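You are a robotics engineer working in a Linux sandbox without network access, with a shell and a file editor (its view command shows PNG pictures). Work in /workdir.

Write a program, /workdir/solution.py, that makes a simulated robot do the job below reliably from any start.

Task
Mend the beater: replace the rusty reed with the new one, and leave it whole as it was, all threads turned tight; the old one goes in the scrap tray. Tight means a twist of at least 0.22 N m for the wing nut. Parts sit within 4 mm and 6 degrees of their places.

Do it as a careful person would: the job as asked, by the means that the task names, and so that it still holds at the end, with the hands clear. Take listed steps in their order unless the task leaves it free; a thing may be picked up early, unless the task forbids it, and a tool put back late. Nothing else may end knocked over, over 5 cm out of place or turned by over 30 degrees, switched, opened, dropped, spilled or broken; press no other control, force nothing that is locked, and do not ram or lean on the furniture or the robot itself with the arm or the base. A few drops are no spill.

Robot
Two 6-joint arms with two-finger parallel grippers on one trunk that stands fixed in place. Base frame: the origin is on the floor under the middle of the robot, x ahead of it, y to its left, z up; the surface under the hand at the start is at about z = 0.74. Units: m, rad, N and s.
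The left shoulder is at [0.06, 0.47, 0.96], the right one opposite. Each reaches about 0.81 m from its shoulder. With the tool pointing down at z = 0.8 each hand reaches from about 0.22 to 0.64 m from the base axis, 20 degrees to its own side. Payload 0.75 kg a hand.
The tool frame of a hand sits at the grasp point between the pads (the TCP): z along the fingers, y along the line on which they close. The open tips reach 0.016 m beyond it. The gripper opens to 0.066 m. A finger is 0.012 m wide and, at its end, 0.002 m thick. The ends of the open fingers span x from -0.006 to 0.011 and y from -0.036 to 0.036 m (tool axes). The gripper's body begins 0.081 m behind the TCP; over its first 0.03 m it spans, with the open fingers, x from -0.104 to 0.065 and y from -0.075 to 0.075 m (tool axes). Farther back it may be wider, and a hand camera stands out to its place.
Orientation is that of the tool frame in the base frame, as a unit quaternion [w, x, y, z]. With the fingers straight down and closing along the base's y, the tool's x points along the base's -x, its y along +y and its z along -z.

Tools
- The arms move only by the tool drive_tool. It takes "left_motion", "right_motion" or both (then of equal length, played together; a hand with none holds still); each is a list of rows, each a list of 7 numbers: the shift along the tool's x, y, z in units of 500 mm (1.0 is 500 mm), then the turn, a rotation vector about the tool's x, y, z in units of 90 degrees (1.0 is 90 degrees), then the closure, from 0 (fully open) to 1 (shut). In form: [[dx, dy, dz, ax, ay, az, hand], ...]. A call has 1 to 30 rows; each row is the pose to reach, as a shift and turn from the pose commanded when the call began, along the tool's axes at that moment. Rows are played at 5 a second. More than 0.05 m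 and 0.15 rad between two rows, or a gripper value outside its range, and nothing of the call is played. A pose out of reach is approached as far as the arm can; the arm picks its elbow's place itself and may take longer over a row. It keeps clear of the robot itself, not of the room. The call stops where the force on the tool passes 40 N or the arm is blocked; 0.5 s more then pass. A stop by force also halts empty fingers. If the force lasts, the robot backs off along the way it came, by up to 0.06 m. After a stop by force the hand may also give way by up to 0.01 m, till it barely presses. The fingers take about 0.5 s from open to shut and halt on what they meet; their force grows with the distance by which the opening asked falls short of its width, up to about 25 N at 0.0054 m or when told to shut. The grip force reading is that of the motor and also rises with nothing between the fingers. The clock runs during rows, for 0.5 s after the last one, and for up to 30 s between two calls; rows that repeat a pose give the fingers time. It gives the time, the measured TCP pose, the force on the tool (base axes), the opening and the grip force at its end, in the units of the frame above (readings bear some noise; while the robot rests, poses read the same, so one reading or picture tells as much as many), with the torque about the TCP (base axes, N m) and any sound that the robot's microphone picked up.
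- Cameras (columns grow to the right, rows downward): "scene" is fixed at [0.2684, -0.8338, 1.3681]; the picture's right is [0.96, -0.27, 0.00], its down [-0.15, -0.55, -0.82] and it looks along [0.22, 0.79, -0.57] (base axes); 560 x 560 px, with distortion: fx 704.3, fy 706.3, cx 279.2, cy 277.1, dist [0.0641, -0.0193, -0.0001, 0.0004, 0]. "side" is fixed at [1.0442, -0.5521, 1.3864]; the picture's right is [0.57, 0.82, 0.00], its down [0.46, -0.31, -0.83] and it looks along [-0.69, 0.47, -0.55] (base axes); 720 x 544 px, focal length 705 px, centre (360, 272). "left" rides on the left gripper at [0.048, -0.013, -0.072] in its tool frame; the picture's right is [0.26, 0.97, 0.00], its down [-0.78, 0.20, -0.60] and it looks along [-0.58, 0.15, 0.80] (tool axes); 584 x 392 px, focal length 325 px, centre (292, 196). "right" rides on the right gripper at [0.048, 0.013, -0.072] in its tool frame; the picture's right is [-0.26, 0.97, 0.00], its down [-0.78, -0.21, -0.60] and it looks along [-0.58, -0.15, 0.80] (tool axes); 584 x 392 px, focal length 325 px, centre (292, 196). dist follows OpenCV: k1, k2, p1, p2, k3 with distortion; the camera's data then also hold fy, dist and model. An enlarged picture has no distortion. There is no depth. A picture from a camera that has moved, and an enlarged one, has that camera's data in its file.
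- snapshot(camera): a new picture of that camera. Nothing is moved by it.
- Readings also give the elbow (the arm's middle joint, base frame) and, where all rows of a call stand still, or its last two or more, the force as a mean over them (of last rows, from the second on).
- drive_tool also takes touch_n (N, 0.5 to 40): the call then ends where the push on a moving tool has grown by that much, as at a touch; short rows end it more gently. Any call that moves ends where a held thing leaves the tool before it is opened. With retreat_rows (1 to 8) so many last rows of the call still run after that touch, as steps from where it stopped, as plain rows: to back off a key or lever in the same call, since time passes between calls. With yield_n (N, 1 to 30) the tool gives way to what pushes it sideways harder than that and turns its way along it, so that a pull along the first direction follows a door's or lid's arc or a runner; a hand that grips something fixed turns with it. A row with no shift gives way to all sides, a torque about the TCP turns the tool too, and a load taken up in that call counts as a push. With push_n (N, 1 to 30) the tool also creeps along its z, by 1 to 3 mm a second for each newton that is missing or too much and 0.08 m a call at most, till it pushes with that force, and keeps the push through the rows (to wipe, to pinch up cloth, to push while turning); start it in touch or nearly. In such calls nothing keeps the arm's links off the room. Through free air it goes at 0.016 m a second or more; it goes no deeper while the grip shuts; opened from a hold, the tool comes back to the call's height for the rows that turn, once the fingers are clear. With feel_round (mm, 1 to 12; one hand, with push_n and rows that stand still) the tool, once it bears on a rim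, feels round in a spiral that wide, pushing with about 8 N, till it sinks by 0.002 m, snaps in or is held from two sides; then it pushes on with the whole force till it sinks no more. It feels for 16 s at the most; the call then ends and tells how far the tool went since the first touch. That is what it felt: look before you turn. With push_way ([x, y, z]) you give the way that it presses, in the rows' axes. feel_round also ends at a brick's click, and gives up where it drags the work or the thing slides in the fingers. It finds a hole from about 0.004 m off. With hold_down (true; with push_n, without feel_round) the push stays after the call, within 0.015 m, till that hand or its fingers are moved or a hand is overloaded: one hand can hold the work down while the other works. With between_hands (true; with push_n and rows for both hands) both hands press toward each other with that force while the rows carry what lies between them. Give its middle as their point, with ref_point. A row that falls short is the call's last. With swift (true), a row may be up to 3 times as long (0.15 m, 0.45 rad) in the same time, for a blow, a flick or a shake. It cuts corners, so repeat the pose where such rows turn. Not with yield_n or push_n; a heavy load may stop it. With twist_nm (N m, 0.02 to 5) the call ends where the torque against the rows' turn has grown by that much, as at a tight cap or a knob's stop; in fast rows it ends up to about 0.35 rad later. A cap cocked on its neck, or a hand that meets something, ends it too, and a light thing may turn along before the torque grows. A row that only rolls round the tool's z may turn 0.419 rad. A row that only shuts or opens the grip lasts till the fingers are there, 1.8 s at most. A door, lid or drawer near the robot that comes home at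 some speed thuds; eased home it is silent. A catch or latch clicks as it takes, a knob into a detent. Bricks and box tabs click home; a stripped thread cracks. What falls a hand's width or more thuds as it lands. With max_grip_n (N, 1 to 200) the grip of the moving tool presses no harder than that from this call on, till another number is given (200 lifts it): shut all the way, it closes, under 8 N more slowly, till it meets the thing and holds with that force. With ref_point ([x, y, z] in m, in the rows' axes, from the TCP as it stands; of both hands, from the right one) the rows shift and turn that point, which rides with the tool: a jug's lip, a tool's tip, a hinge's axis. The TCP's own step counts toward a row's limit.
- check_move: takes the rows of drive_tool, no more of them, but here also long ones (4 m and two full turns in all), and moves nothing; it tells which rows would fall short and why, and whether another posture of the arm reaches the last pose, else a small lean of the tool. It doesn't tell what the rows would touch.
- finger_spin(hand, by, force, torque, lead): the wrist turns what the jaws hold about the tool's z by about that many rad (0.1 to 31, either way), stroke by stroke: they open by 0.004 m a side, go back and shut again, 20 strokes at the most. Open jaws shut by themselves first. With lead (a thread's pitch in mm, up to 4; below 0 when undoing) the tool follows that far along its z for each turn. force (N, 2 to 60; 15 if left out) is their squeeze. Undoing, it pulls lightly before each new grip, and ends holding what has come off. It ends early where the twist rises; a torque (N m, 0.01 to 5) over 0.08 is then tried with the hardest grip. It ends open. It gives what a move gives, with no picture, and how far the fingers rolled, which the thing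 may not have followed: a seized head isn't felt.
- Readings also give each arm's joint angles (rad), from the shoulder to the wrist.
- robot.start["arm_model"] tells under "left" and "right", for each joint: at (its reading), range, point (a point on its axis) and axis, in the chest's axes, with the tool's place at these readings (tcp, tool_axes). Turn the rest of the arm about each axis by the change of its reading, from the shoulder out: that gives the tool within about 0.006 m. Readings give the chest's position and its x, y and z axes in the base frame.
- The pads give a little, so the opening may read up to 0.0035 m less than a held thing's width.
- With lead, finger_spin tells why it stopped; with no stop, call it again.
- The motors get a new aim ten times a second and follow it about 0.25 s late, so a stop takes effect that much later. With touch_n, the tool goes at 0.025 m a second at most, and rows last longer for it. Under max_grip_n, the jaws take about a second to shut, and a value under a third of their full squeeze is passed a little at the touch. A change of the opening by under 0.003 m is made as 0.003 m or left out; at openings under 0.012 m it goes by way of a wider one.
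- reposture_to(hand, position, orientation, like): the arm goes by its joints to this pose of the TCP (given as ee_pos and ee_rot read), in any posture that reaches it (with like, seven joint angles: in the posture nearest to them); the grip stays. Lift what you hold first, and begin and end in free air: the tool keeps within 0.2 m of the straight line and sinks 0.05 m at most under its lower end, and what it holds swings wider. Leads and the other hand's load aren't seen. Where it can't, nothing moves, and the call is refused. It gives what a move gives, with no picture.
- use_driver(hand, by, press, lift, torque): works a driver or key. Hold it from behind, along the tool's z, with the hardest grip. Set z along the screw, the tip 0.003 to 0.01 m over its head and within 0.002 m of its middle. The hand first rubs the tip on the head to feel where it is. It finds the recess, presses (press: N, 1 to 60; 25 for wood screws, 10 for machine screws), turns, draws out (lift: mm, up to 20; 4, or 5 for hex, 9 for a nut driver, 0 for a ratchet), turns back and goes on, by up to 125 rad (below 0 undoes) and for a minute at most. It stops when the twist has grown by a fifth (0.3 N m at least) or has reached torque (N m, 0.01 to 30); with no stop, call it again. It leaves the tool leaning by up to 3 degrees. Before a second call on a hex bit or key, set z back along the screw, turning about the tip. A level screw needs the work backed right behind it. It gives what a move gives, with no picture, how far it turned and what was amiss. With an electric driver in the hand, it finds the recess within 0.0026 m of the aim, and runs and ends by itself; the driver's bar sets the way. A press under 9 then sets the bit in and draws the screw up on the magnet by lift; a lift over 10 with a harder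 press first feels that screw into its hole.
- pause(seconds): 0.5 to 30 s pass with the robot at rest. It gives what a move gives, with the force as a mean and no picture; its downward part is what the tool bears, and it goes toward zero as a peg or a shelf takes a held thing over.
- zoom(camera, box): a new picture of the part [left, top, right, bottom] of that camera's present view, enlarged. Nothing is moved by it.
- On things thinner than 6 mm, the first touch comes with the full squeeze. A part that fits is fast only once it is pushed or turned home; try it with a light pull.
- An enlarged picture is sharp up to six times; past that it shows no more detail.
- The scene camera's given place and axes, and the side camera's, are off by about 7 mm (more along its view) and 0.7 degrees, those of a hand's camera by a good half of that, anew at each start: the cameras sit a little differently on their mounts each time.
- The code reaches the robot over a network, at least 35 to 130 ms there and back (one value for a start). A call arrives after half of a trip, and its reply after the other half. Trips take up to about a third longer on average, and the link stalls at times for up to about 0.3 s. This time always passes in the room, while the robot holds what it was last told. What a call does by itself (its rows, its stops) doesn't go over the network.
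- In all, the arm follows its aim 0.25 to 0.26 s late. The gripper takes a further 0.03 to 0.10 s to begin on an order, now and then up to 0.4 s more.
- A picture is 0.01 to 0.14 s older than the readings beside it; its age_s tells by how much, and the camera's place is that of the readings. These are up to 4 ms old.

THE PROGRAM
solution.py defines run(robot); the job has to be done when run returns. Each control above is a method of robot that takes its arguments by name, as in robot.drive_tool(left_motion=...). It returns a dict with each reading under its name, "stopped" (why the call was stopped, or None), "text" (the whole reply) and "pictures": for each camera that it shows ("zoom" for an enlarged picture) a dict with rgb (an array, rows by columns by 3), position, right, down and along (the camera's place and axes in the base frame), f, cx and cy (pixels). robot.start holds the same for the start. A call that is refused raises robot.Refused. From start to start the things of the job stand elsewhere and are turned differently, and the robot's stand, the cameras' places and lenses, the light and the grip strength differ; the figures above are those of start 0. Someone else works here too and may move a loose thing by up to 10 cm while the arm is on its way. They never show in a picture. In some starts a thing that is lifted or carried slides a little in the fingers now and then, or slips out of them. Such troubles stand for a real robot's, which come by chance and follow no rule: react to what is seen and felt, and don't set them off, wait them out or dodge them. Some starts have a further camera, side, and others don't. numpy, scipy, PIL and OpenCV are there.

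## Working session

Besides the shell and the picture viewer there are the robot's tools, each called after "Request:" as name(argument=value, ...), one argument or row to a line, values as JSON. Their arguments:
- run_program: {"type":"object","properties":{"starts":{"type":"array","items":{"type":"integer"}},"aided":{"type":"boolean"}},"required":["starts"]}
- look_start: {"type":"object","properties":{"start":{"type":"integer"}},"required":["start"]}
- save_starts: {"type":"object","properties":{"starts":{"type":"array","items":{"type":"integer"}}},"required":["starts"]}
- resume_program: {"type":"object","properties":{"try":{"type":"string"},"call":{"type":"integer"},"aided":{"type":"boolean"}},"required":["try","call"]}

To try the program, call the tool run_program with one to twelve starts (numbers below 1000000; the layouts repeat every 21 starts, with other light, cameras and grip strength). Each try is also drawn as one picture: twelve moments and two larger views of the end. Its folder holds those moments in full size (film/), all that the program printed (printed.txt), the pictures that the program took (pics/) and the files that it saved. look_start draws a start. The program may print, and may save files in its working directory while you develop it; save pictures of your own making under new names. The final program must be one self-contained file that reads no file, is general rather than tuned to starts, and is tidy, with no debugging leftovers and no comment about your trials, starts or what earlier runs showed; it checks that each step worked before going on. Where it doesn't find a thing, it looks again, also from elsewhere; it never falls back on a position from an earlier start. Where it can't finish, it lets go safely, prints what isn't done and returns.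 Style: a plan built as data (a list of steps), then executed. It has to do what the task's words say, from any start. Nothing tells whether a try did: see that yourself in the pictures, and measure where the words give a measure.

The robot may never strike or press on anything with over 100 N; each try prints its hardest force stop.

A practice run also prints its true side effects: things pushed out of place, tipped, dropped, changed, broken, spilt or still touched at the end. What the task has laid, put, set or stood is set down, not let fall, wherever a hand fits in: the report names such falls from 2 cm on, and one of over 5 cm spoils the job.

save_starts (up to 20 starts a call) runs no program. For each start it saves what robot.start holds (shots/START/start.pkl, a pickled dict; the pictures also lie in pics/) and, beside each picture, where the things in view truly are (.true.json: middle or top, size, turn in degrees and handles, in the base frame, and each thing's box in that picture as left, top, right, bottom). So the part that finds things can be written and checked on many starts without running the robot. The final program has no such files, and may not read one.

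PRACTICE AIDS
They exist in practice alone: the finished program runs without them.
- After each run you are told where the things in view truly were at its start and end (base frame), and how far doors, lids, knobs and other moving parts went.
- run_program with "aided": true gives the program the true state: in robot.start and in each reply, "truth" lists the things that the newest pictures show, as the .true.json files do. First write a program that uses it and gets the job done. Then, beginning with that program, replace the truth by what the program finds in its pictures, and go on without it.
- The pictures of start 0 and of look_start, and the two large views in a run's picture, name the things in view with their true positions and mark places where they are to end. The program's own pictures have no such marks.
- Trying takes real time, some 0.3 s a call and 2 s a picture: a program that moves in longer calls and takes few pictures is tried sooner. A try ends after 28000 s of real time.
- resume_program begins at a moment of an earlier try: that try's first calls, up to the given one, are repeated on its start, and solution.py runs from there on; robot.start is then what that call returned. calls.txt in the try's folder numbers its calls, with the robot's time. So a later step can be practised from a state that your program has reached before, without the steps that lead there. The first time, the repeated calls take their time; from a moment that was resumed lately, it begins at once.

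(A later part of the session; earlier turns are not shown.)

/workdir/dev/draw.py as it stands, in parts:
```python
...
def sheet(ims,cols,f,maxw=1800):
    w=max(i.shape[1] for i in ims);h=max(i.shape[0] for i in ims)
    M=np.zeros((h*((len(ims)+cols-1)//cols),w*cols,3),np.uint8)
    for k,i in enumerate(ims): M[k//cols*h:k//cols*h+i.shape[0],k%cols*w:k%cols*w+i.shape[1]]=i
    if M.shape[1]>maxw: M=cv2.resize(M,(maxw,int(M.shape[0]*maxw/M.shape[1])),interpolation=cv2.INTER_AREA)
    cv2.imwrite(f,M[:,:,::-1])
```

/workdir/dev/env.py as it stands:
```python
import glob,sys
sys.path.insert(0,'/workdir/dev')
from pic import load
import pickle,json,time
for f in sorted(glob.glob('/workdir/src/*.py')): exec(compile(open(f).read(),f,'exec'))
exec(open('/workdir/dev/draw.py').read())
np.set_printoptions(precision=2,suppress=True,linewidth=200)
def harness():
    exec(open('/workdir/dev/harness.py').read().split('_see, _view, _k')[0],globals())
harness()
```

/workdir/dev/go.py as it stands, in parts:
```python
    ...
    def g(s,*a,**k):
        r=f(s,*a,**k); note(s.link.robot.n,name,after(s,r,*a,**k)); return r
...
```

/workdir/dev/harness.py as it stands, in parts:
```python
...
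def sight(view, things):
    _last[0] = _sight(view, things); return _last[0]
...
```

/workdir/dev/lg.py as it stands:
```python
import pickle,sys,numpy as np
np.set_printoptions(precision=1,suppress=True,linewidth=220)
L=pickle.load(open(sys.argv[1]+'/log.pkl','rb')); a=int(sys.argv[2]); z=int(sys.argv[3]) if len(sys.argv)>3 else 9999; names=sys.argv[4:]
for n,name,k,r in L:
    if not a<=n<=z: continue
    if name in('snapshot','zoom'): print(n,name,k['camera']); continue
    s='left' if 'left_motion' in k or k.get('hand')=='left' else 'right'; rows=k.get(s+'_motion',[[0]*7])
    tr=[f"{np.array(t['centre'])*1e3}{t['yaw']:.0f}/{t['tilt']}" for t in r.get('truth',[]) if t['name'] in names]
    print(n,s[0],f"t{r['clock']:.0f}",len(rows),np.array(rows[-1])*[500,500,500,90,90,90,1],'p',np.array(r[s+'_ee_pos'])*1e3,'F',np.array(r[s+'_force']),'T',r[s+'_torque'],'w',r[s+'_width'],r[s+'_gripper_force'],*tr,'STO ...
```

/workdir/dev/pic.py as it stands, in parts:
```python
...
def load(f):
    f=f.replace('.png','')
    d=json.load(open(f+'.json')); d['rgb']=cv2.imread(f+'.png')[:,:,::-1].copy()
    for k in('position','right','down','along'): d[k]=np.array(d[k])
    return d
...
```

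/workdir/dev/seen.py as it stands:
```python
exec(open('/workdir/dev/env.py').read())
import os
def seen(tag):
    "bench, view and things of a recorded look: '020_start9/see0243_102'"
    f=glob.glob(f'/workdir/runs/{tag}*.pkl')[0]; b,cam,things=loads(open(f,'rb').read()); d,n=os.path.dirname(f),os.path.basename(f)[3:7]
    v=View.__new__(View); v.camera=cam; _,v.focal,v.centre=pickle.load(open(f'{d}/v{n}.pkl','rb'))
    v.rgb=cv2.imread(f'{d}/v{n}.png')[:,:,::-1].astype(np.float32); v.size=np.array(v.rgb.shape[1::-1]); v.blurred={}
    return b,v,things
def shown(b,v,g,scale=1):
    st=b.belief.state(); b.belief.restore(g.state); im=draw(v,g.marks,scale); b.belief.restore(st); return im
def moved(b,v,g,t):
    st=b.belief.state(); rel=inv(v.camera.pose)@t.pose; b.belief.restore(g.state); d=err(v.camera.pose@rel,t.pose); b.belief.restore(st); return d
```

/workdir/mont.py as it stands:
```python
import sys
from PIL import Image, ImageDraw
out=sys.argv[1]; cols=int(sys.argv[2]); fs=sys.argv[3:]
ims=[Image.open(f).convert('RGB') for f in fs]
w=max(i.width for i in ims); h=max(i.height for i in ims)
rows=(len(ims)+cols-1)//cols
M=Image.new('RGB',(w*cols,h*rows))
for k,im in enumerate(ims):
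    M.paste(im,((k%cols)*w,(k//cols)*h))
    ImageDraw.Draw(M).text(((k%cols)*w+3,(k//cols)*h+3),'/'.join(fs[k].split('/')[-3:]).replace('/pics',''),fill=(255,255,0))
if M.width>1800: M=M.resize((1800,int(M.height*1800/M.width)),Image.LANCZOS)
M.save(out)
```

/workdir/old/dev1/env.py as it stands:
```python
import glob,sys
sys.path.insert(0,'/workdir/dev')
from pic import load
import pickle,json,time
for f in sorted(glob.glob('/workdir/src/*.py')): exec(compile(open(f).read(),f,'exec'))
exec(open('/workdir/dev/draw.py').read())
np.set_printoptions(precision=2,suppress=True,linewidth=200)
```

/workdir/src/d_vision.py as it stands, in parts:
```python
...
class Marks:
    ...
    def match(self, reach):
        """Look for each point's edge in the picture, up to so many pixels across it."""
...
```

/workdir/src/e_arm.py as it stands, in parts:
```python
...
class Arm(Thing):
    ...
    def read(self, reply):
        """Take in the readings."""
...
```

```bash
cd /workdir; for s in 2 3 4 7 9 14 18; do echo "== $s"; grep 'TROUBLE\|STOP' runs/020_start$s/trace.txt | grep -v 'torque grew' | cut -c1-190 | head -12; grep '^\[' runs/020_start$s/trace.txt | tail -1; done
```

```text
== 2
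223 TROUBLE ('the beater does not show',) run>carry_out>fit_reed>fit>watch
227 TROUBLE ('the beater does not show',) run>carry_out>fit_reed>fit>watch
231 TROUBLE ('the beater does not show',) run>carry_out>fit_reed>fit>watch
402 stroke z134.83 j-0.99 T-0.21 w0.0389 STOP
413 TROUBLE ('the left nut has been moved',) screw_on>take_for_frame>lift_out>reach_for>confirm
418 TROUBLE ('the left nut is not where it was',) screw_on>take_for_frame>lift_out>reach_for>confirm
435 TROUBLE ('the left nut is not to be found',) run>carry_out>_recover>recover>find
453 TROUBLE ('the left nut is not to be found',) run>carry_out>_recover>recover>find
471 TROUBLE ('the left nut is not to be found',) run>carry_out>_recover>recover>find
[11] screw the left nut on tight call 410 t 1086
== 3
194 TROUBLE ('the beater is not where it was',) carry_out>scrap_reed>lift_out>reach_for>confirm
234 TROUBLE ('the beater does not show',) run>carry_out>fit_reed>fit>watch
238 TROUBLE ('the beater does not show',) run>carry_out>fit_reed>fit>watch
242 TROUBLE ('the beater does not show',) run>carry_out>fit_reed>fit>watch
246 TROUBLE ('the beater does not show',) run>carry_out>fit_reed>fit>watch
297 TROUBLE ('the cap has been moved',) fit_cap>take_for_frame>lift_out>reach_for>confirm
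415 stroke z134.70 j1.15 T-0.17 w0.0392 STOP
443 TROUBLE ('the beater does not show',) fit>insert>g>align>watch
514 stroke z134.70 j-0.92 T-0.15 w0.0392 STOP
524 STOP drive_tool stopped in row 3 (left hand): the held thing left the tool; the commanded pose is now the  
524 stroke z134.70 j-0.34 T-0.01 w0.0312 STOP
541 TROUBLE ('the beater did not get to its place',) <module>>run>carry_out>return_beater>slide
[13] take the hands clear call 558 t 1437
== 4
263 STOP drive_tool stopped in row 2 (right hand): the force on the tool passed its limit at 40 N (the reading 
265 STOP drive_tool stopped in row 2 (right hand): the force on the tool passed its limit at 40 N (the reading 
270 STOP drive_tool stopped in row 3 (right hand): the force on the tool passed its limit at 58 N (the reading 
271 STOP drive_tool stopped in row 3 (right hand): the force on the tool passed its limit at 40 N (the reading 
274 STOP drive_tool stopped in row 3 (right hand): the force on the tool passed its limit at 40 N (the reading 
280 TROUBLE ('the right arm cannot go straight there',) fit_reed>fit>insert>lower>line
283 TROUBLE ('no arm can take the new reed to the frame',) <module>>run>carry_out>fit_reed>take_for_frame
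285 TROUBLE ('no arm can take the new reed to the frame',) <module>>run>carry_out>fit_reed>take_for_frame
287 TROUBLE ('no arm can take the new reed to the frame',) <module>>run>carry_out>fit_reed>take_for_frame
289 TROUBLE ('no arm can take the new reed to the frame',) <module>>run>carry_out>fit_reed>take_for_frame
[8] set the new reed in the frame call 223 t 514
== 7
202 TROUBLE ('the scrap tray is not where it was',) <module>>run>carry_out>scrap_reed>confirm
207 TROUBLE ('the scrap tray is not where it was',) <module>>run>carry_out>scrap_reed>confirm
214 TROUBLE ('the scrap tray is not where it was',) <module>>run>carry_out>scrap_reed>confirm
219 TROUBLE ('the scrap tray is not where it was',) <module>>run>carry_out>scrap_reed>confirm
228 TROUBLE ('the scrap tray is not where it was',) <module>>run>carry_out>scrap_reed>confirm
[7] lay the rusty reed in the tray call 186 t 461
== 9
243 TROUBLE ('the beater does not show',) fit>insert>g>align>watch
277 TROUBLE ('the beater does not show',) fit>insert>g>align>watch
299 TROUBLE ('the beater does not show',) fit>insert>g>align>watch
382 TROUBLE ('the new reed does not sit in its place',) <module>>run>carry_out>fit_reed>fit
398 TROUBLE ('the beater does not show',) run>carry_out>fit_reed>fit>watch
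[8] set the new reed in the frame call 212 t 537
== 14
218 STOP drive_tool stopped in row 21 (left hand): the force on the tool passed its limit at 48 N (the reading 
218 TROUBLE ('the left arm was stopped: stopped in row 21 (left hand): the force on the tool passed its limit at 48 N (the readings are from after the stop); the commanded pose is now the me
236 TROUBLE ('the rusty reed is not where it was',) carry_out>scrap_reed>lift_out>reach_for>confirm
260 TROUBLE ('the rusty reed is not where it was',) carry_out>scrap_reed>lift_out>reach_for>confirm
278 TROUBLE ('the rusty reed has been moved',) carry_out>scrap_reed>lift_out>reach_for>confirm
283 TROUBLE ('the rusty reed has been moved',) carry_out>scrap_reed>lift_out>reach_for>confirm
[7] lay the rusty reed in the tray call 201 t 497
== 18
359 STOP drive_tool stopped in row 7 (right hand): the held thing left the tool; the commanded pose is now the 
359 TROUBLE ('the right arm was stopped: stopped in row 7 (right hand): the held thing left the tool; the commanded pose is now the measured one',) fit>insert>g>align>check
378 TROUBLE ('the right nut is not to be found',) run>carry_out>_recover>recover>find
397 TROUBLE ('the right nut is not to be found',) run>carry_out>_recover>recover>find
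416 TROUBLE ('the right nut is not to be found',) run>carry_out>_recover>recover>find
435 TROUBLE ('the right nut is not to be found',) run>carry_out>_recover>recover>find
[10] screw the right nut on tight call 311 t 797
```

View /workdir/runs/020_start0/film.png

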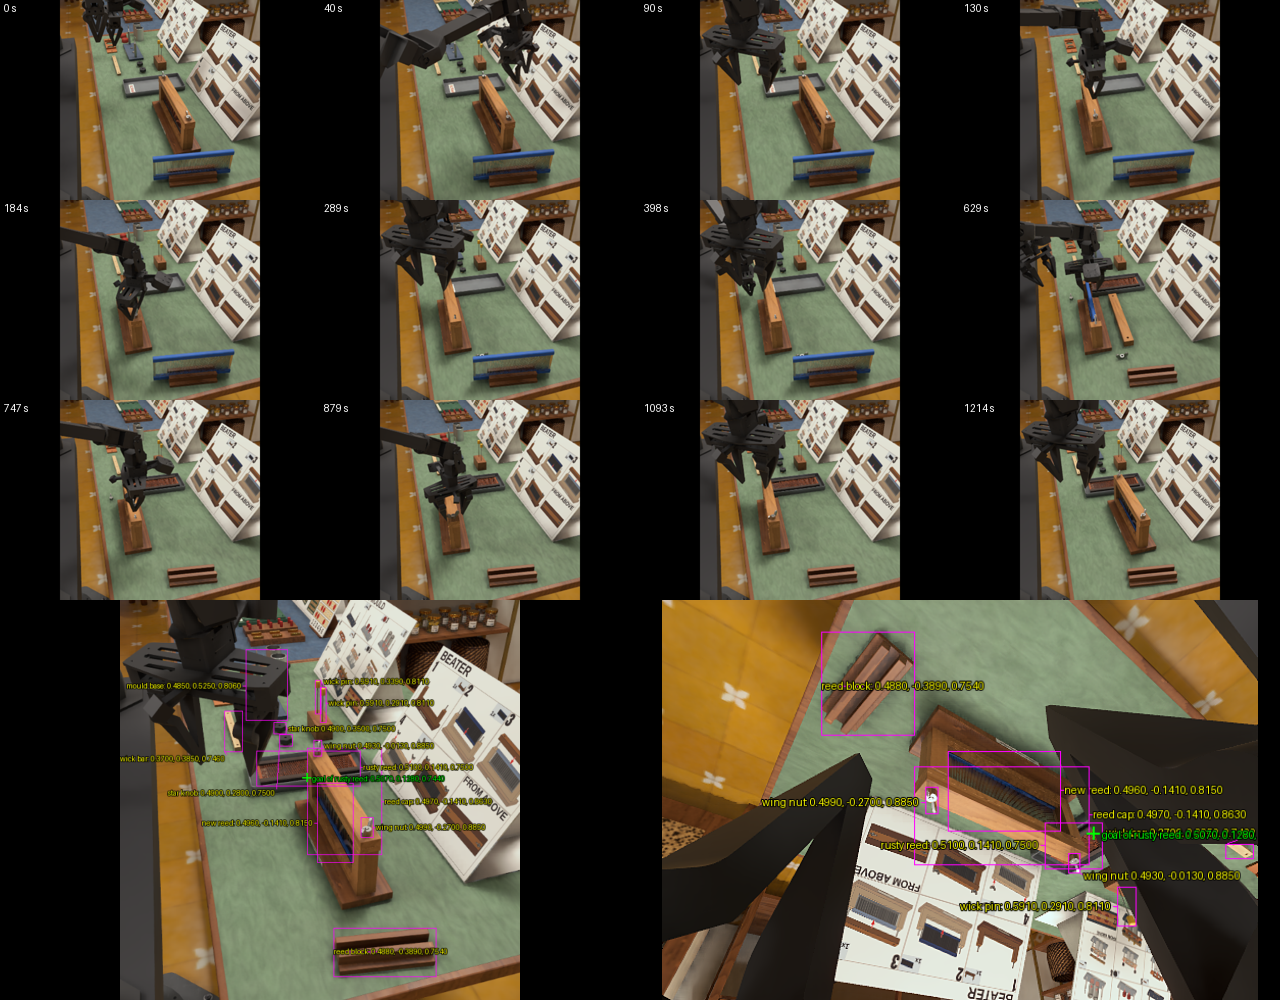

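```bash
cd /workdir; cat > /tmp/sh.py <<'E'
import re,glob,sys,collections,numpy as np
D=collections.defaultdict(list)
for f in sorted(glob.glob(f'runs/{sys.argv[1]}*/sees.txt')):
    for l in open(f):
        m=re.match(r'(see\d+_\d+) (\S+) +(.*?) ok=(\w+) n=(\d+) share=([\d.]+) surprise=([\d.]+)',l)
        if m: D[m[3],m[2][:5]=='scene'].append((float(m[6]),int(m[5]),m[4]=='True',f.split('/')[1]+'/'+m[1]))
for k,v in D.items():
    s=np.array([a[0] for a in v]); print(k,len(v),np.percentile(s,[0,2,5,10,25,50]).round(2),'rej',sum(not a[2] for a in v))
E
python /tmp/sh.py 020; cat > /tmp/c1.py <<'E'
exec(open('/workdir/dev/seen.py').read())
ims=[]
for tag in sys.argv[1:]:
    b,v,th=seen(tag); g=sight(v,th); print(tag,[t.name for t in th],g.count,round(g.share,2),round(g.surprise,1),moved(b,v,g,th[0])); ims.append(shown(b,v,g,1.5))
sheet(ims,2,'/tmp/m.png')
E
export OMP_NUM_THREADS=1 OPENBLAS_NUM_THREADS=1; python /tmp/c1.py 020_start9/see0243_102 020_start9/see0277_127 020_start9/see0299_144 020_start3/see0443_212 020_start3/see0194_075 020_start7/see0202
```

```text
('finger+finger', False) 62 [0.95 0.96 0.97 0.97 0.99 1.  ] rej 0
('beater+cap', False) 377 [0.65 0.79 0.83 0.87 0.91 0.94] rej 3
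('beater+cap', True) 8 [0.79 0.8  0.81 0.84 0.88 0.9 ] rej 0
('new reed+reed block', False) 34 [0.79 0.79 0.79 0.8  0.84 0.88] rej 0
('scrap tray', False) 22 [0.73 0.77 0.82 0.83 0.92 0.94] rej 0
('right nut', False) 172 [0.39 0.65 0.79 0.82 0.88 0.92] rej 3
('left nut', False) 131 [0.42 0.62 0.78 0.84 0.89 0.93] rej 3
('beater', False) 249 [0.   0.23 0.54 0.71 0.84 0.93] rej 31
('cap', False) 82 [0.82 0.85 0.88 0.96 0.98 0.99] rej 0
('rusty reed', False) 50 [0.16 0.16 0.19 0.24 0.37 0.7 ] rej 21
('reed block', False) 6 [0.59 0.61 0.63 0.68 0.77 0.84] rej 1
('new reed', False) 157 [0.66 0.74 0.83 0.88 0.94 0.98] rej 0
020_start9/see0243_102 ['beater'] 205 0.74 11.9 [-16.94  -3.67  -0.02  -0.01  -0.    -0.12]
020_start9/see0277_127 ['beater'] 126 0.72 0.2 [-0.12 -0.08  0.04 -0.01  0.    0.07]
020_start9/see0299_144 ['beater'] 126 0.73 0.1 [-0.25  0.02  0.03 -0.01  0.01  0.09]
020_start3/see0443_212 ['beater', 'cap'] 116 0.72 0.7 [ 1.18  0.43  1.82  0.09 -0.21 -0.1 ]
020_start3/see0194_075 ['beater'] 152 0.48 2.6 [ 0.48  0.44  0.29  0.03 -0.06  0.03]Traceback (most recent call last):
  File "/tmp/c1.py", line 4, in <module>
    b,v,th=seen(tag); g=sight(v,th); print(tag,[t.name for t in th],g.count,round(g.share,2),round(g.surprise,1),moved(b,v,g,th[0])); ims.append(shown(b,v,g,1.5))
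           ~~~~^^^^^
  File "<string>", line 5, in seen
IndexError: list index out of range
```

View /tmp/m.png

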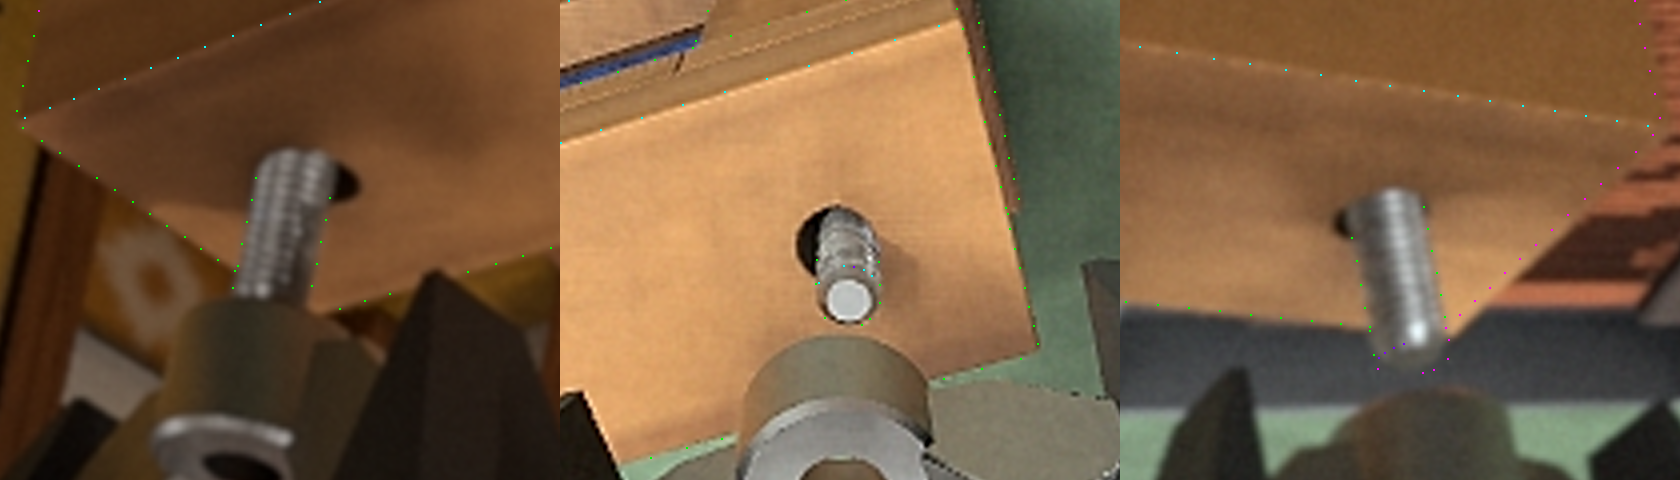

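```bash
cd /workdir; export OMP_NUM_THREADS=1 OPENBLAS_NUM_THREADS=1; python /tmp/c1.py 020_start9/see0243_102 020_start9/see0277_127 020_start3/see0443_212 020_start3/see0194_075
```

```text
020_start9/see0243_102 ['beater'] 205 0.74 11.9 [-16.94  -3.67  -0.02  -0.01  -0.    -0.12]
020_start9/see0277_127 ['beater'] 126 0.72 0.2 [-0.12 -0.08  0.04 -0.01  0.    0.07]
020_start3/see0443_212 ['beater', 'cap'] 116 0.72 0.7 [ 1.18  0.43  1.82  0.09 -0.21 -0.1 ]
020_start3/see0194_075 ['beater'] 152 0.48 2.6 [ 0.48  0.44  0.29  0.03 -0.06  0.03]
```

View /tmp/m.png

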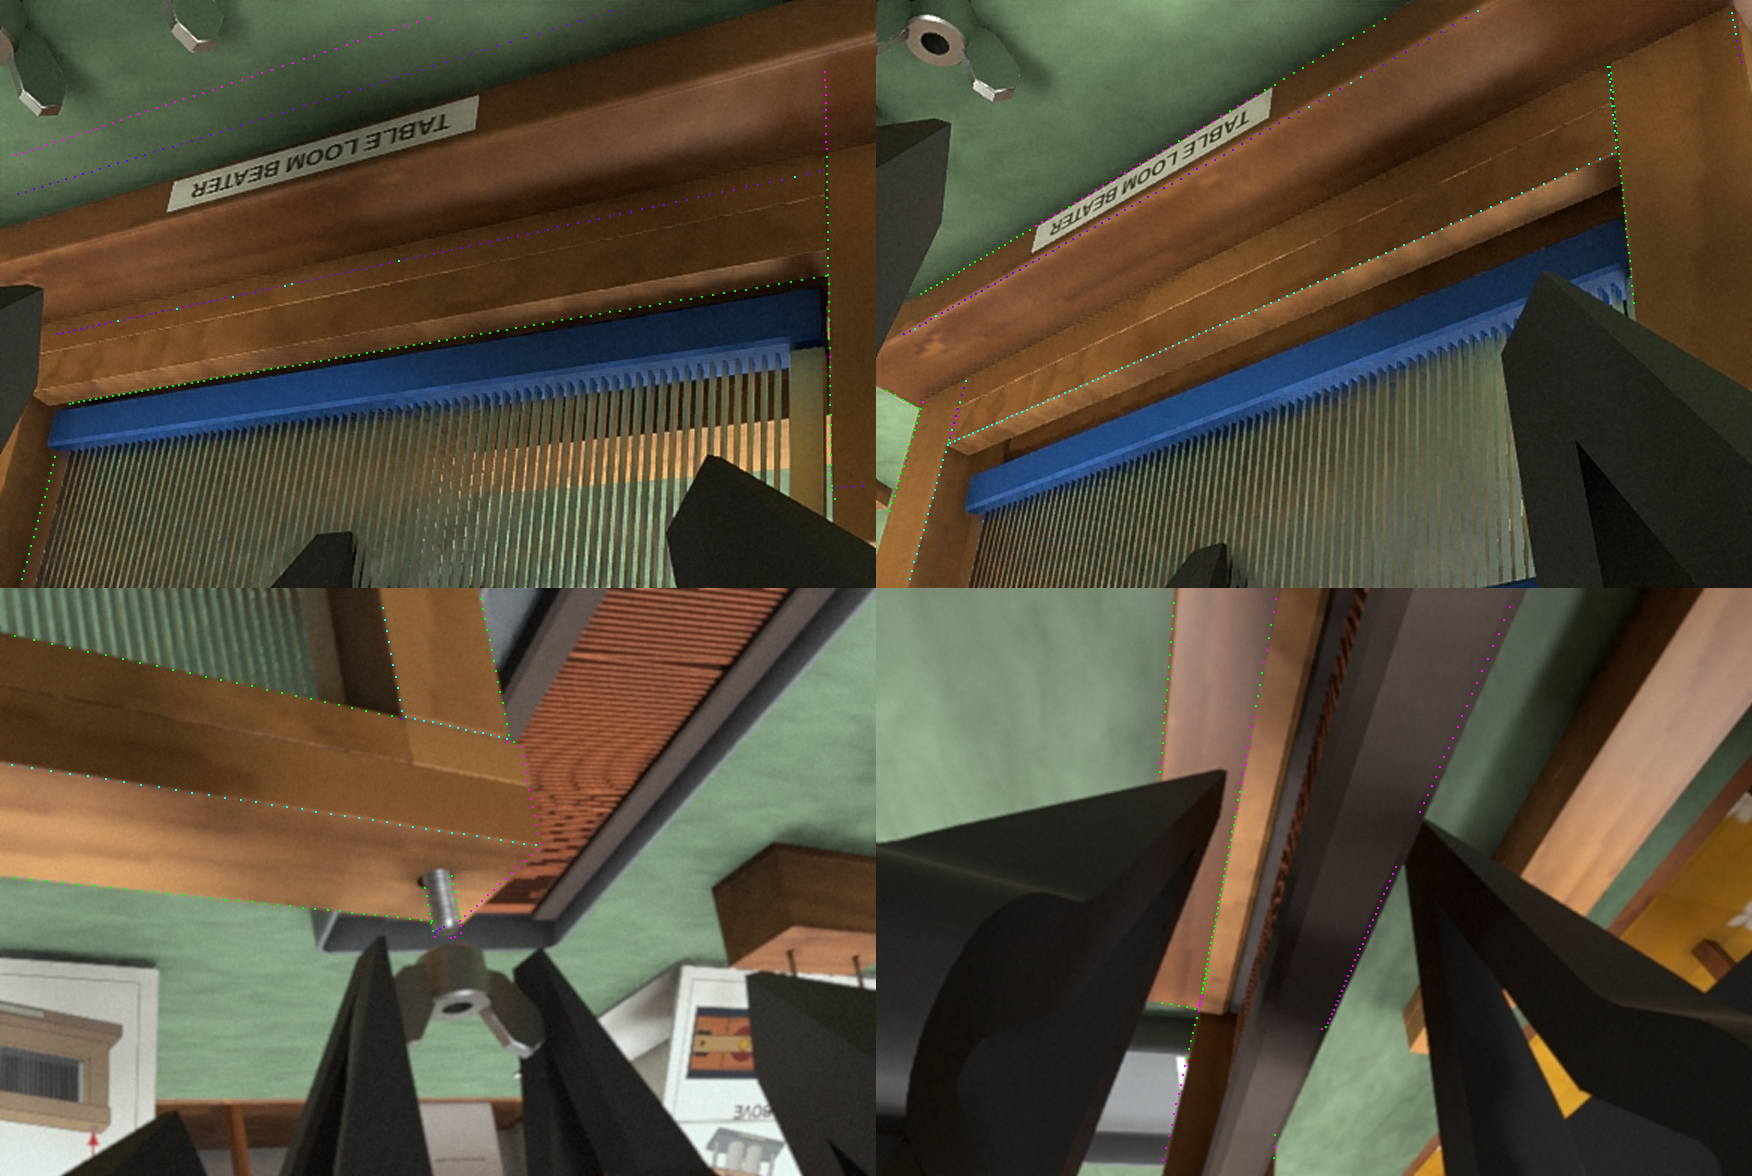

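```bash
cd /workdir; sed -n '/^\[10\]/,$p' runs/020_start18/trace.txt | cut -c1-130 | head -34; grep 'see03[2-4]' runs/020_start18/sees.txt | cut -c1-170
```

```text
[10] screw the right nut on tight call 311 t 797
319 shut_on right right nut w0.0378
321 see_load True w0.0378 [   0.15   -1.11   17.19 -178.08    1.04   -1.19]
323 see_load True w0.0378 [   0.08   -1.31   17.42 -177.68    0.91   -1.14]
327 see_load True w0.0378 [  -0.     -1.36   17.5  -177.57    1.01   -1.19]
328 see_load True w0.0378 [  -0.35   -1.43   16.87 -176.6     0.13   -2.36]
332 see_load True w0.0378 [   0.07   -1.51   17.19 -176.62    0.28   -1.84]
333 see_load True w0.0378 [   0.12   -1.52   17.05 -176.19   -0.16   -2.07]
333 align [ 0.89  0.48 -0.62]
335 see_load True w0.0355 [   2.51   -1.59    5.4  -173.72    2.    -20.44]
336 see_load False w0.0355 [   2.51   -1.59    5.4  -173.72    1.99  -20.44]
338 see_load True w0.0355 [   2.54   -1.59    5.26 -173.48    1.76  -20.76]
339 see_load True w0.0355 [  -4.99   -1.01   11.77 -171.65    1.96  -16.46]
344 see_load True w0.0355 [  -2.45   -0.36   13.84 -171.8     1.69  -15.32]
345 see_load True w0.0355 [  -1.59   -0.39   14.6  -171.87    1.83  -14.33]
349 see_load True w0.0355 [   1.16   -2.2     6.95 -173.27    3.21  -21.35]
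350 see_load False w0.0355 [   1.16   -2.2     6.95 -173.27    3.21  -21.35]
356 see_load True w0.0352 [   1.01   -2.29    6.57 -173.19    3.15  -21.36]
357 see_load False w0.0352 [   1.01   -2.29    6.57 -173.19    3.15  -21.36]
359 STOP drive_tool stopped in row 7 (right hand): the held thing left the tool; the commanded pose is now the 
359 TROUBLE ('the right arm was stopped: stopped in row 7 (right hand): the held thing left the tool; the commanded pose is now th
378 TROUBLE ('the right nut is not to be found',) run>carry_out>_recover>recover>find
397 TROUBLE ('the right nut is not to be found',) run>carry_out>_recover>recover>find
416 TROUBLE ('the right nut is not to be found',) run>carry_out>_recover>recover>find
435 TROUBLE ('the right nut is not to be found',) run>carry_out>_recover>recover>find
end 435 1960.1
see0321_159 right right nut ok=True n=70 share=0.99 surprise=6.2 moved=[-0.64  1.75  1.09  1.96  1.1   0.59] prior=[0.79 1.24 0.8  1.66 1.66 1.67] 0.5s
see0323_160 right beater+cap ok=True n=129 share=1.00 surprise=3.5 moved=[ 0.3  -0.4   0.41  0.01 -0.09  0.06] prior=[1.27 1.3  0.82 0.16 0.16 0.26] 0.8s
see0323_161 right right nut ok=True n=67 share=0.99 surprise=0.9 moved=[-0.07  0.2  -0.24  0.4  -0.04 -0.08] prior=[0.27 0.25 0.46 0.79 0.62 0.55] 0.0s
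see0327_162 right beater+cap ok=True n=105 share=0.98 surprise=0.7 moved=[-0.38 -0.16 -0.05 -0.02 -0.01  0.01] prior=[0.81 0.81 0.59 0.11 0.11 0.22] 0.1s
see0327_163 right right nut ok=True n=68 share=0.99 surprise=0.2 moved=[-0.09  0.04 -0.08  0.11  0.03  0.06] prior=[0.25 0.23 0.42 0.63 0.56 0.48] 0.1s
see0328_164 left  beater+cap ok=True n=114 share=0.92 surprise=1.4 moved=[ 2.53  1.44  0.2   0.29 -0.34 -0.17] prior=[2.94 3.31 2.69 0.48 0.45 0.34] 0.8s
see0328_165 left  right nut ok=True n=53 share=0.94 surprise=3.8 moved=[-0.26 -0.1   0.56  1.    0.72 -0.61] prior=[1.28 0.54 1.9  0.62 1.26 0.55] 0.5s
see0332_166 right beater+cap ok=True n=105 share=0.98 surprise=0.8 moved=[ 0.23 -0.35 -0.   -0.05 -0.05 -0.01] prior=[0.72 0.73 0.56 0.1  0.1  0.23] 0.1s
see0332_167 right right nut ok=True n=69 share=0.97 surprise=2.3 moved=[ 0.44  0.06 -0.37 -0.01 -0.33  0.11] prior=[0.37 0.27 0.53 0.56 0.76 0.52] 0.1s
see0333_168 left  beater+cap ok=True n=105 share=0.96 surprise=1.4 moved=[ 0.3  -0.17  0.22 -0.03 -0.02  0.01] prior=[0.77 0.73 0.52 0.13 0.13 0.17] 0.1s
see0333_169 left  right nut ok=True n=50 share=0.84 surprise=3.5 moved=[ 0.1  -0.15  0.4   0.46  0.12 -0.31] prior=[0.34 0.41 0.43 0.42 0.4  0.34] 0.1s
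see0335_170 right beater+cap ok=True n=109 share=0.94 surprise=0.6 moved=[ 0.13  0.38  0.17  0.03 -0.02 -0.08] prior=[0.64 0.65 0.45 0.09 0.09 0.22] 0.1s
see0335_171 right right nut ok=True n=79 share=0.85 surprise=6.6 moved=[ 2.04  0.83 11.68  1.26 12.1   1.06] prior=[6.13 0.96 9.17 2.1  6.13 2.11] 0.8s
see0336_172 left  beater+cap ok=True n=107 share=0.83 surprise=0.8 moved=[-0.31  0.11 -0.12  0.    0.04  0.02] prior=[0.63 0.58 0.42 0.11 0.11 0.16] 0.1s
see0336_173 left  right nut ok=False n=25 share=0.48 surprise=0.4 moved=[ 0.13 -0.04  0.35 -0.03  0.12  0.01] prior=[0.38 0.39 0.59 0.84 0.48 0.67] 0.0s
see0338_174 right beater+cap ok=True n=123 share=0.88 surprise=0.2 moved=[ 0.26 -0.11  0.07  0.   -0.04  0.03] prior=[0.97 1.03 0.74 0.15 0.13 0.25] 1.0s
see0338_175 right right nut ok=True n=78 share=0.88 surprise=0.2 moved=[-0.01  0.01  0.15  0.23  0.21 -0.14] prior=[0.27 0.28 0.57 1.01 0.62 0.6 ] 0.1s
see0339_176 left  beater+cap ok=True n=103 share=0.88 surprise=0.2 moved=[ 0.1  -0.13  0.05 -0.   -0.   -0.  ] prior=[0.65 0.6  0.4  0.1  0.11 0.16] 0.1s
see0339_177 left  right nut ok=True n=44 share=0.68 surprise=3.4 moved=[-5.79 -1.11 -8.08  2.18 -2.72  0.54] prior=[6.29 1.21 8.85 2.13 5.99 2.1 ] 0.6s
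see0344_178 right beater+cap ok=True n=110 share=0.98 surprise=0.5 moved=[-0.07 -0.01  0.06 -0.02 -0.05  0.07] prior=[0.91 0.95 0.69 0.14 0.13 0.24] 0.8s
see0344_179 right right nut ok=True n=71 share=0.75 surprise=4.5 moved=[ 2.87 -0.92 -1.43 -0.03 -0.77 -0.14] prior=[1.4  0.84 1.92 1.11 2.02 0.92] 0.8s
see0345_180 left  beater+cap ok=True n=104 share=0.96 surprise=1.1 moved=[ 0.36  0.06  0.11 -0.01 -0.01  0.03] prior=[0.64 0.61 0.42 0.1  0.1  0.16] 0.1s
see0345_181 left  right nut ok=True n=40 share=0.62 surprise=0.9 moved=[ 1.01 -0.07 -0.59 -0.01 -0.65  0.15] prior=[1.27 0.45 1.94 0.76 1.39 0.61] 0.6s
see0349_182 right beater+cap ok=True n=108 share=0.97 surprise=1.5 moved=[ 0.57  0.31  0.34  0.02 -0.1  -0.02] prior=[0.74 0.75 0.55 0.11 0.1  0.23] 0.1s
see0349_183 right right nut ok=True n=75 share=0.89 surprise=9.1 moved=[ 1.5   2.76  7.69 -2.13  4.59  0.42] prior=[6.12 1.42 8.89 2.13 6.04 2.21] 0.8s
```

```bash
cd /workdir/runs/020_start18; python ../../mont.py /tmp/m.png 3 see0332_167.jpg see0333_169.jpg see0335_171.jpg v0336.png v0339.png v0345.png; cd /workdir; python dev/lg.py runs/020_start18 329 341 'wing nut' | cut -c1-260
```

```text
329 r t851 9 [-1.5 -0.5  3.4 -1.3  0.8 -0.9  0.6] p [ 407.5 -136.2  908. ] F [1.8 1.  3. ] T [-0.08, 0.17, -0.01] w 0.0378 33.0 [349. 182. 750.]-1/0 [ 407. -135.  901.]-90/2  
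330 r t853 9 [ 0.3  0.8  1.  -0.3 -0.1 -0.3  0.6] p [ 406.3 -137.   907.1] F [1.1 0.9 3.5] T [-0.08, 0.17, 0.0] w 0.0378 33.0 [349. 182. 750.]-1/0 [ 406. -137.  900.]-89/2  
331 r t856 9 [ 1.2  0.1  0.1  0.  -0.   0.2  0.6] p [ 408.5 -136.7  906.4] F [1.1 1.8 3.9] T [-0.09, 0.2, -0.03] w 0.0378 32.6 [349. 182. 750.]-1/0 [ 408. -136.  900.]-89/2  
332 snapshot right
333 zoom left
334 r t864 6 [-0.4 -1.   9.9  0.  -0.  -0.1  0.6] p [ 409.7 -139.3  899.1] F [ 0.6 -0.9  8. ] T [-0.1, 0.18, -0.06] w 0.0355 26.7 [349. 182. 750.]-1/0 [ 408. -138.  897.]-89/13  
335 snapshot right
336 zoom left
337 r t874 8 [ -2.3  -0.3 -13.8  -1.2  12.9   1.9   0.6] p [ 406.1 -138.6  897.2] F [ 5.7  4.5 -2. ] T [0.1, -0.12, 0.06] w 0.0355 33.1 [349. 182. 750.]-1/0 [ 405. -138.  894.]-88/14  
338 snapshot right
339 zoom left
340 r t886 9 [ 2.5 -2.5  6.9 -3.1 -3.8 -1.3  0.6] p [ 408.8 -132.6  904.9] F [1.8 1.8 4.2] T [-0.06, 0.14, -0.1] w 0.0355 32.7 [349. 182. 750.]-1/0 [ 407. -131.  902.]-88/11  
341 r t889 9 [ 1.8  2.6  2.3 -0.6  0.2  0.4  0.6] p [ 412.  -135.7  901.9] F [ 0.2 -0.6  2.8] T [-0.09, 0.16, -0.08] w 0.0355 32.6 [349. 182. 750.]-1/0 [ 410. -135.  898.]-88/10  
```

View /tmp/m.png

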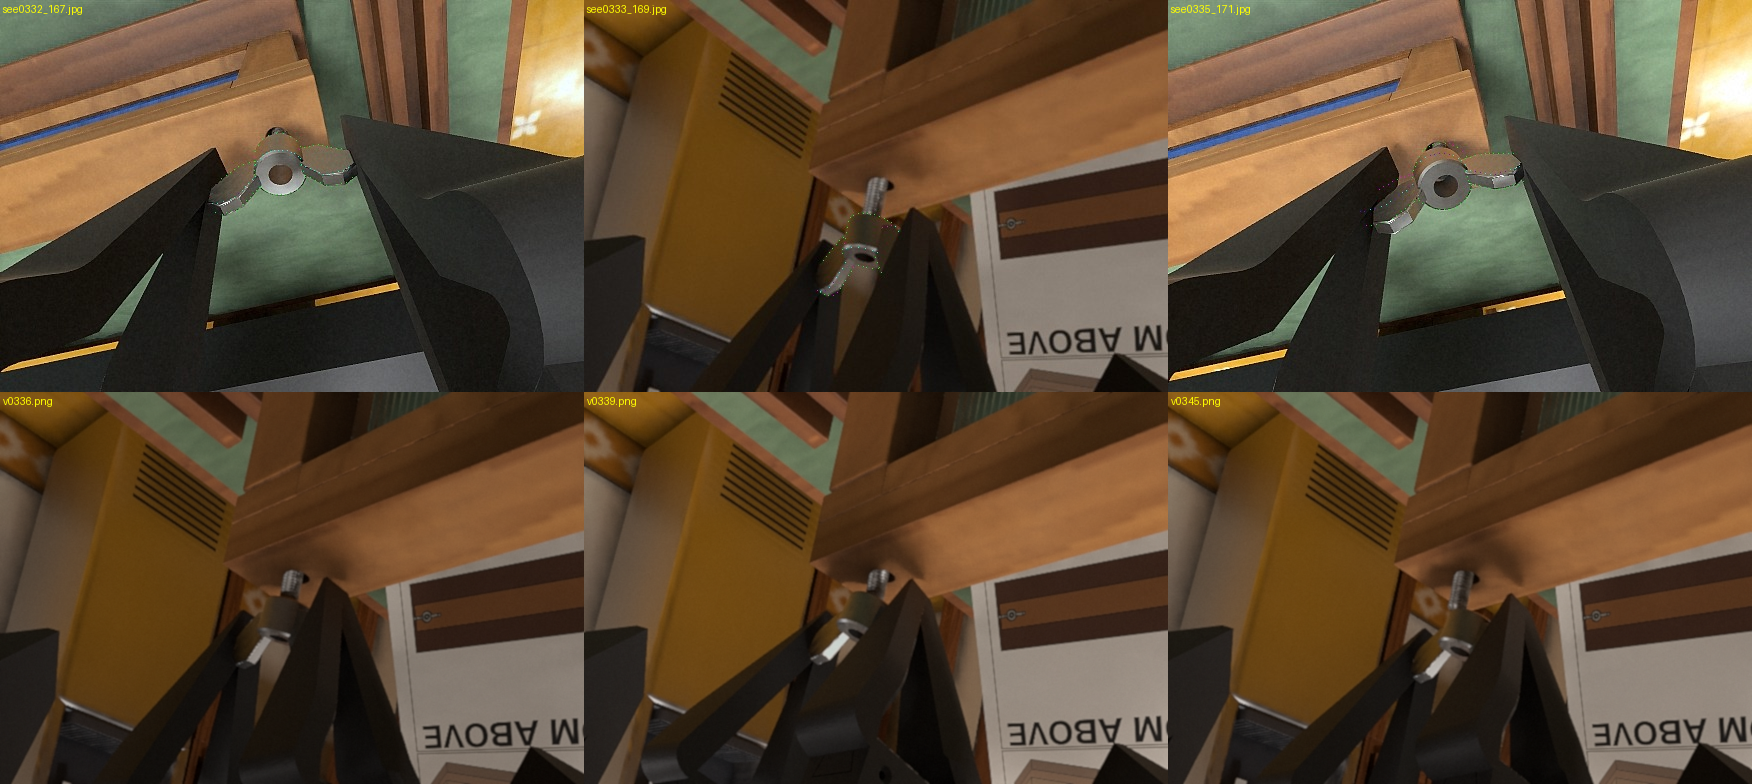

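```bash
cd /workdir; cat > /tmp/d.py <<'E'
import pickle,sys,glob,re,numpy as np
from scipy.spatial.transform import Rotation as Ro
np.set_printoptions(precision=1,suppress=True,linewidth=220)
for d in sorted(glob.glob('runs/020*')):
    L={n:(t,k,r) for n,t,k,r in pickle.load(open(d+'/log.pkl','rb'))}
    for l in open(d+'/trace.txt'):
        m=re.match(r'(\d+) align (.*)',l)
        if not m: continue
        n=int(m[1])+1
        if n not in L or L[n][0]!='drive_tool': continue
        t,k,r=L[n]; s='left' if 'left_motion' in k else 'right'
        p=max(i for i in L if i<n and s+'_ee_pos' in L[i][2]); r0=L[p][2]
        w,x,y,z=r0[s+'_ee_rot']; R=Ro.from_quat([x,y,z,w]).as_matrix()
        cmd=R@np.array(k[s+'_motion'][-1][:3])*500; got=(np.array(r[s+'_ee_pos'])-r0[s+'_ee_pos'])*1e3
        print(d[9:],n,s[0],m[2][:40].ljust(40),'cmd',cmd,'got-cmd',got-cmd,'dF',np.array(r[s+'_force'])-r0[s+'_force'],'w',r0[s+'_width'],r[s+'_width'])
E
python /tmp/d.py
```

```text
start0 235 r [-0.81  0.17  0.08 -0.7   0.17 -0.3 ]    cmd [  0.  -0. -11.] got-cmd [0.4 1.  0.4] dF [ 0.8  0.6 -0.2] w 0.0065 0.0065
start0 247 r [-1.14 -0.28  1.71 -1.35 -0.28  0.97]    cmd [ -1.5  -1.8 -23.4] got-cmd [ 3.4  4.4 15.4] dF [-4.3 -5.9  7.1] w 0.0065 0.0065
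start0 281 r [-0.41  0.12  0.63 -0.27  0.12  0.86]    cmd [  0.1  -0.1 -11. ] got-cmd [0.  0.5 0.3] dF [-1.3 -0.6 -0.2] w 0.0338 0.0338
start0 311 r [-0.29  0.72  0.06]                      cmd [  0.   -0.1 -10. ] got-cmd [ 0.4 -0.4  0.4] dF [-0.5 -0.3 -0.5] w 0.0372 0.0369
start0 392 l [-0.15 -0.48  0.45]                      cmd [  0.    0.1 -10. ] got-cmd [-0.3 -0.6 -0.3] dF [0.2 0.6 3.3] w 0.0369 0.0369
start18 239 r [ 0.69 -0.64 -1.42  0.7  -0.64 -1.55]    cmd [  0.1   0.1 -11. ] got-cmd [0.5 1.  0.5] dF [-2.3 -2.5 -1.2] w 0.007 0.007
start18 248 r [-0.8   0.59 -1.91 -0.81  0.59 -1.95]    cmd [  0.1  -0.1 -11. ] got-cmd [0.7 0.7 1.6] dF [-1.8 -2.9 -0.5] w 0.007 0.007
start18 288 r [-0.52  0.69  0.71  0.02  0.69 -0.39]    cmd [  0.   0. -11.] got-cmd [-0.2  1.2  1.9] dF [2.4 2.9 2.4] w 0.0336 0.0336
start18 304 r [-0.17  0.18  0.83  0.33  0.18  0.14]    cmd [  0.2  -0.  -10.3] got-cmd [-0.4  0.6 -1.2] dF [-0.8  0.8 -0.1] w 0.0336 0.0336
start18 334 r [ 0.89  0.48 -0.62]                      cmd [ -0.1   0.1 -10. ] got-cmd [ 1.3 -2.7  2.7] dF [-0.5 -2.7  4.1] w 0.0378 0.0355
start2 246 r [ 0.24 -0.48 -1.75 -0.82 -0.48 -0.88]    cmd [  0.1   0.  -11. ] got-cmd [-0.   0.7  1.4] dF [-2.1 -3.   0.5] w 0.0059 0.0059
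start2 263 r [-1.   -0.37 -1.05 -2.28 -0.38  0.31]    cmd [ -2.1  -2.4 -23.3] got-cmd [ 3.6  2.4 15.4] dF [-6.8 -7.6  6.5] w 0.0059 0.0059
start2 302 r [-0.8   0.89  1.18  0.    0.89 -0.42]    cmd [  0.1  -0.1 -11. ] got-cmd [-0.5 -1.  -0.1] dF [ 1.4  1.  -0.2] w 0.0336 0.0336
start2 339 r [ 0.84  0.1  -0.51]                      cmd [  0.  -0. -10.] got-cmd [-0.6 -0.3 -0.6] dF [ 1.  -2.8  6. ] w 0.037 0.037
start3 263 r [ 0.29 -0.28 -1.35  0.17 -0.28 -1.2 ]    cmd [  0.1  -0.1 -11. ] got-cmd [-1.   1.4  2.5] dF [-0.4  0.5  0.9] w 0.0072 0.0072
start3 279 r [ 0.85 -0.09 -0.76  0.2  -0.09 -0.46]    cmd [ -0.   -0.2 -11. ] got-cmd [-1.  -1.3 -1.3] dF [ 1.6  1.  -0.4] w 0.0072 0.0072
start3 285 r [-0.35 -1.22  0.6  -1.15 -1.22  0.19]    cmd [ -0.1   0.1 -11. ] got-cmd [0.3 0.  1.5] dF [2.7 3.1 2.1] w 0.0072 0.0072
start3 323 l [-0.05 -0.18  0.1  -0.29 -0.18 -0.79]    cmd [  0.   0. -11.] got-cmd [-0.2  0.2 -0.1] dF [-0.8 -0.4  0.8] w 0.0336 0.0336
start3 360 r [0.36 0.27 1.31]                         cmd [ -0.1   0.1 -10. ] got-cmd [ 0.9 -0.5  0.5] dF [ 0.3 -0.9  1.3] w 0.0372 0.0372
start3 457 l [-0.96  0.05 -0.74]                      cmd [ 0.   0.  -9.9] got-cmd [-0.  -0.4  0.1] dF [-1.  -1.7  3.5] w 0.0372 0.0372
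start4 250 r [-0.26  0.13  0.27 -0.87  0.13 -0.47]    cmd [  0.1  -0.1 -10.4] got-cmd [ 0.7 -1.3 -0.7] dF [-2.4 -4.7 -0.1] w 0.0066 0.0066
start4 278 r [-169.42 -164.79  -54.74 -130.57 -169.95 cmd [  4.1   0.1 -10.8] got-cmd [-3.1 -2.1  8.9] dF [-5.7 -7.2  6.4] w 0.0038 0.0038
start9 238 r [ 0.06 -0.22  1.1   0.32 -0.22  0.03]    cmd [ -0.1  -0.  -11. ] got-cmd [-0.8  0.4 -0.3] dF [0.7 0.3 0.8] w 0.0065 0.0065
start9 272 r [-1.47  0.22 -1.03 -1.55  0.22 -0.11]    cmd [ -0.1   0.1 -11. ] got-cmd [-0.1  0.8  1.8] dF [-1.8 -0.8  0.5] w 0.0065 0.0065
start9 294 r [-0.41 -0.4  -1.36 -0.67 -0.4  -0.32]    cmd [ -0.2   0.  -11. ] got-cmd [0.1 0.8 0.2] dF [1.5 1.  2.4] w 0.0065 0.0065
start9 329 r [ 0.09  0.7   1.03 -0.08  0.7   0.43]    cmd [ -0.1  -0.  -11. ] got-cmd [-0.4  0.   2.1] dF [0.1 0.2 2.2] w 0.0065 0.0065
start9 347 r [0.45 0.79 1.14 0.5  0.79 0.54]          cmd [ -0.2   0.1 -11. ] got-cmd [0.4 0.8 1.2] dF [-0.5 -1.2  1.3] w 0.0065 0.0065
start9 375 r [-3.86  3.37  1.63 -1.34  3.39 -0.27]    cmd [  0.3   1.  -11.1] got-cmd [ 3.2 -0.2  2.3] dF [4.  4.1 3.8] w 0.0065 0.0065
```

```bash
cd /workdir/runs/020_start2; ls v04[1-3]*.png | tr '\n' ' '; python ../../mont.py /tmp/m.png 3 $(ls v04[1-3]*.png | head -9)
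```

```text
v0410.png v0413.png v0418.png v0422.png v0424.png v0426.png v0428.png v0430.png v0432.png v0435.png v0439.png 
```

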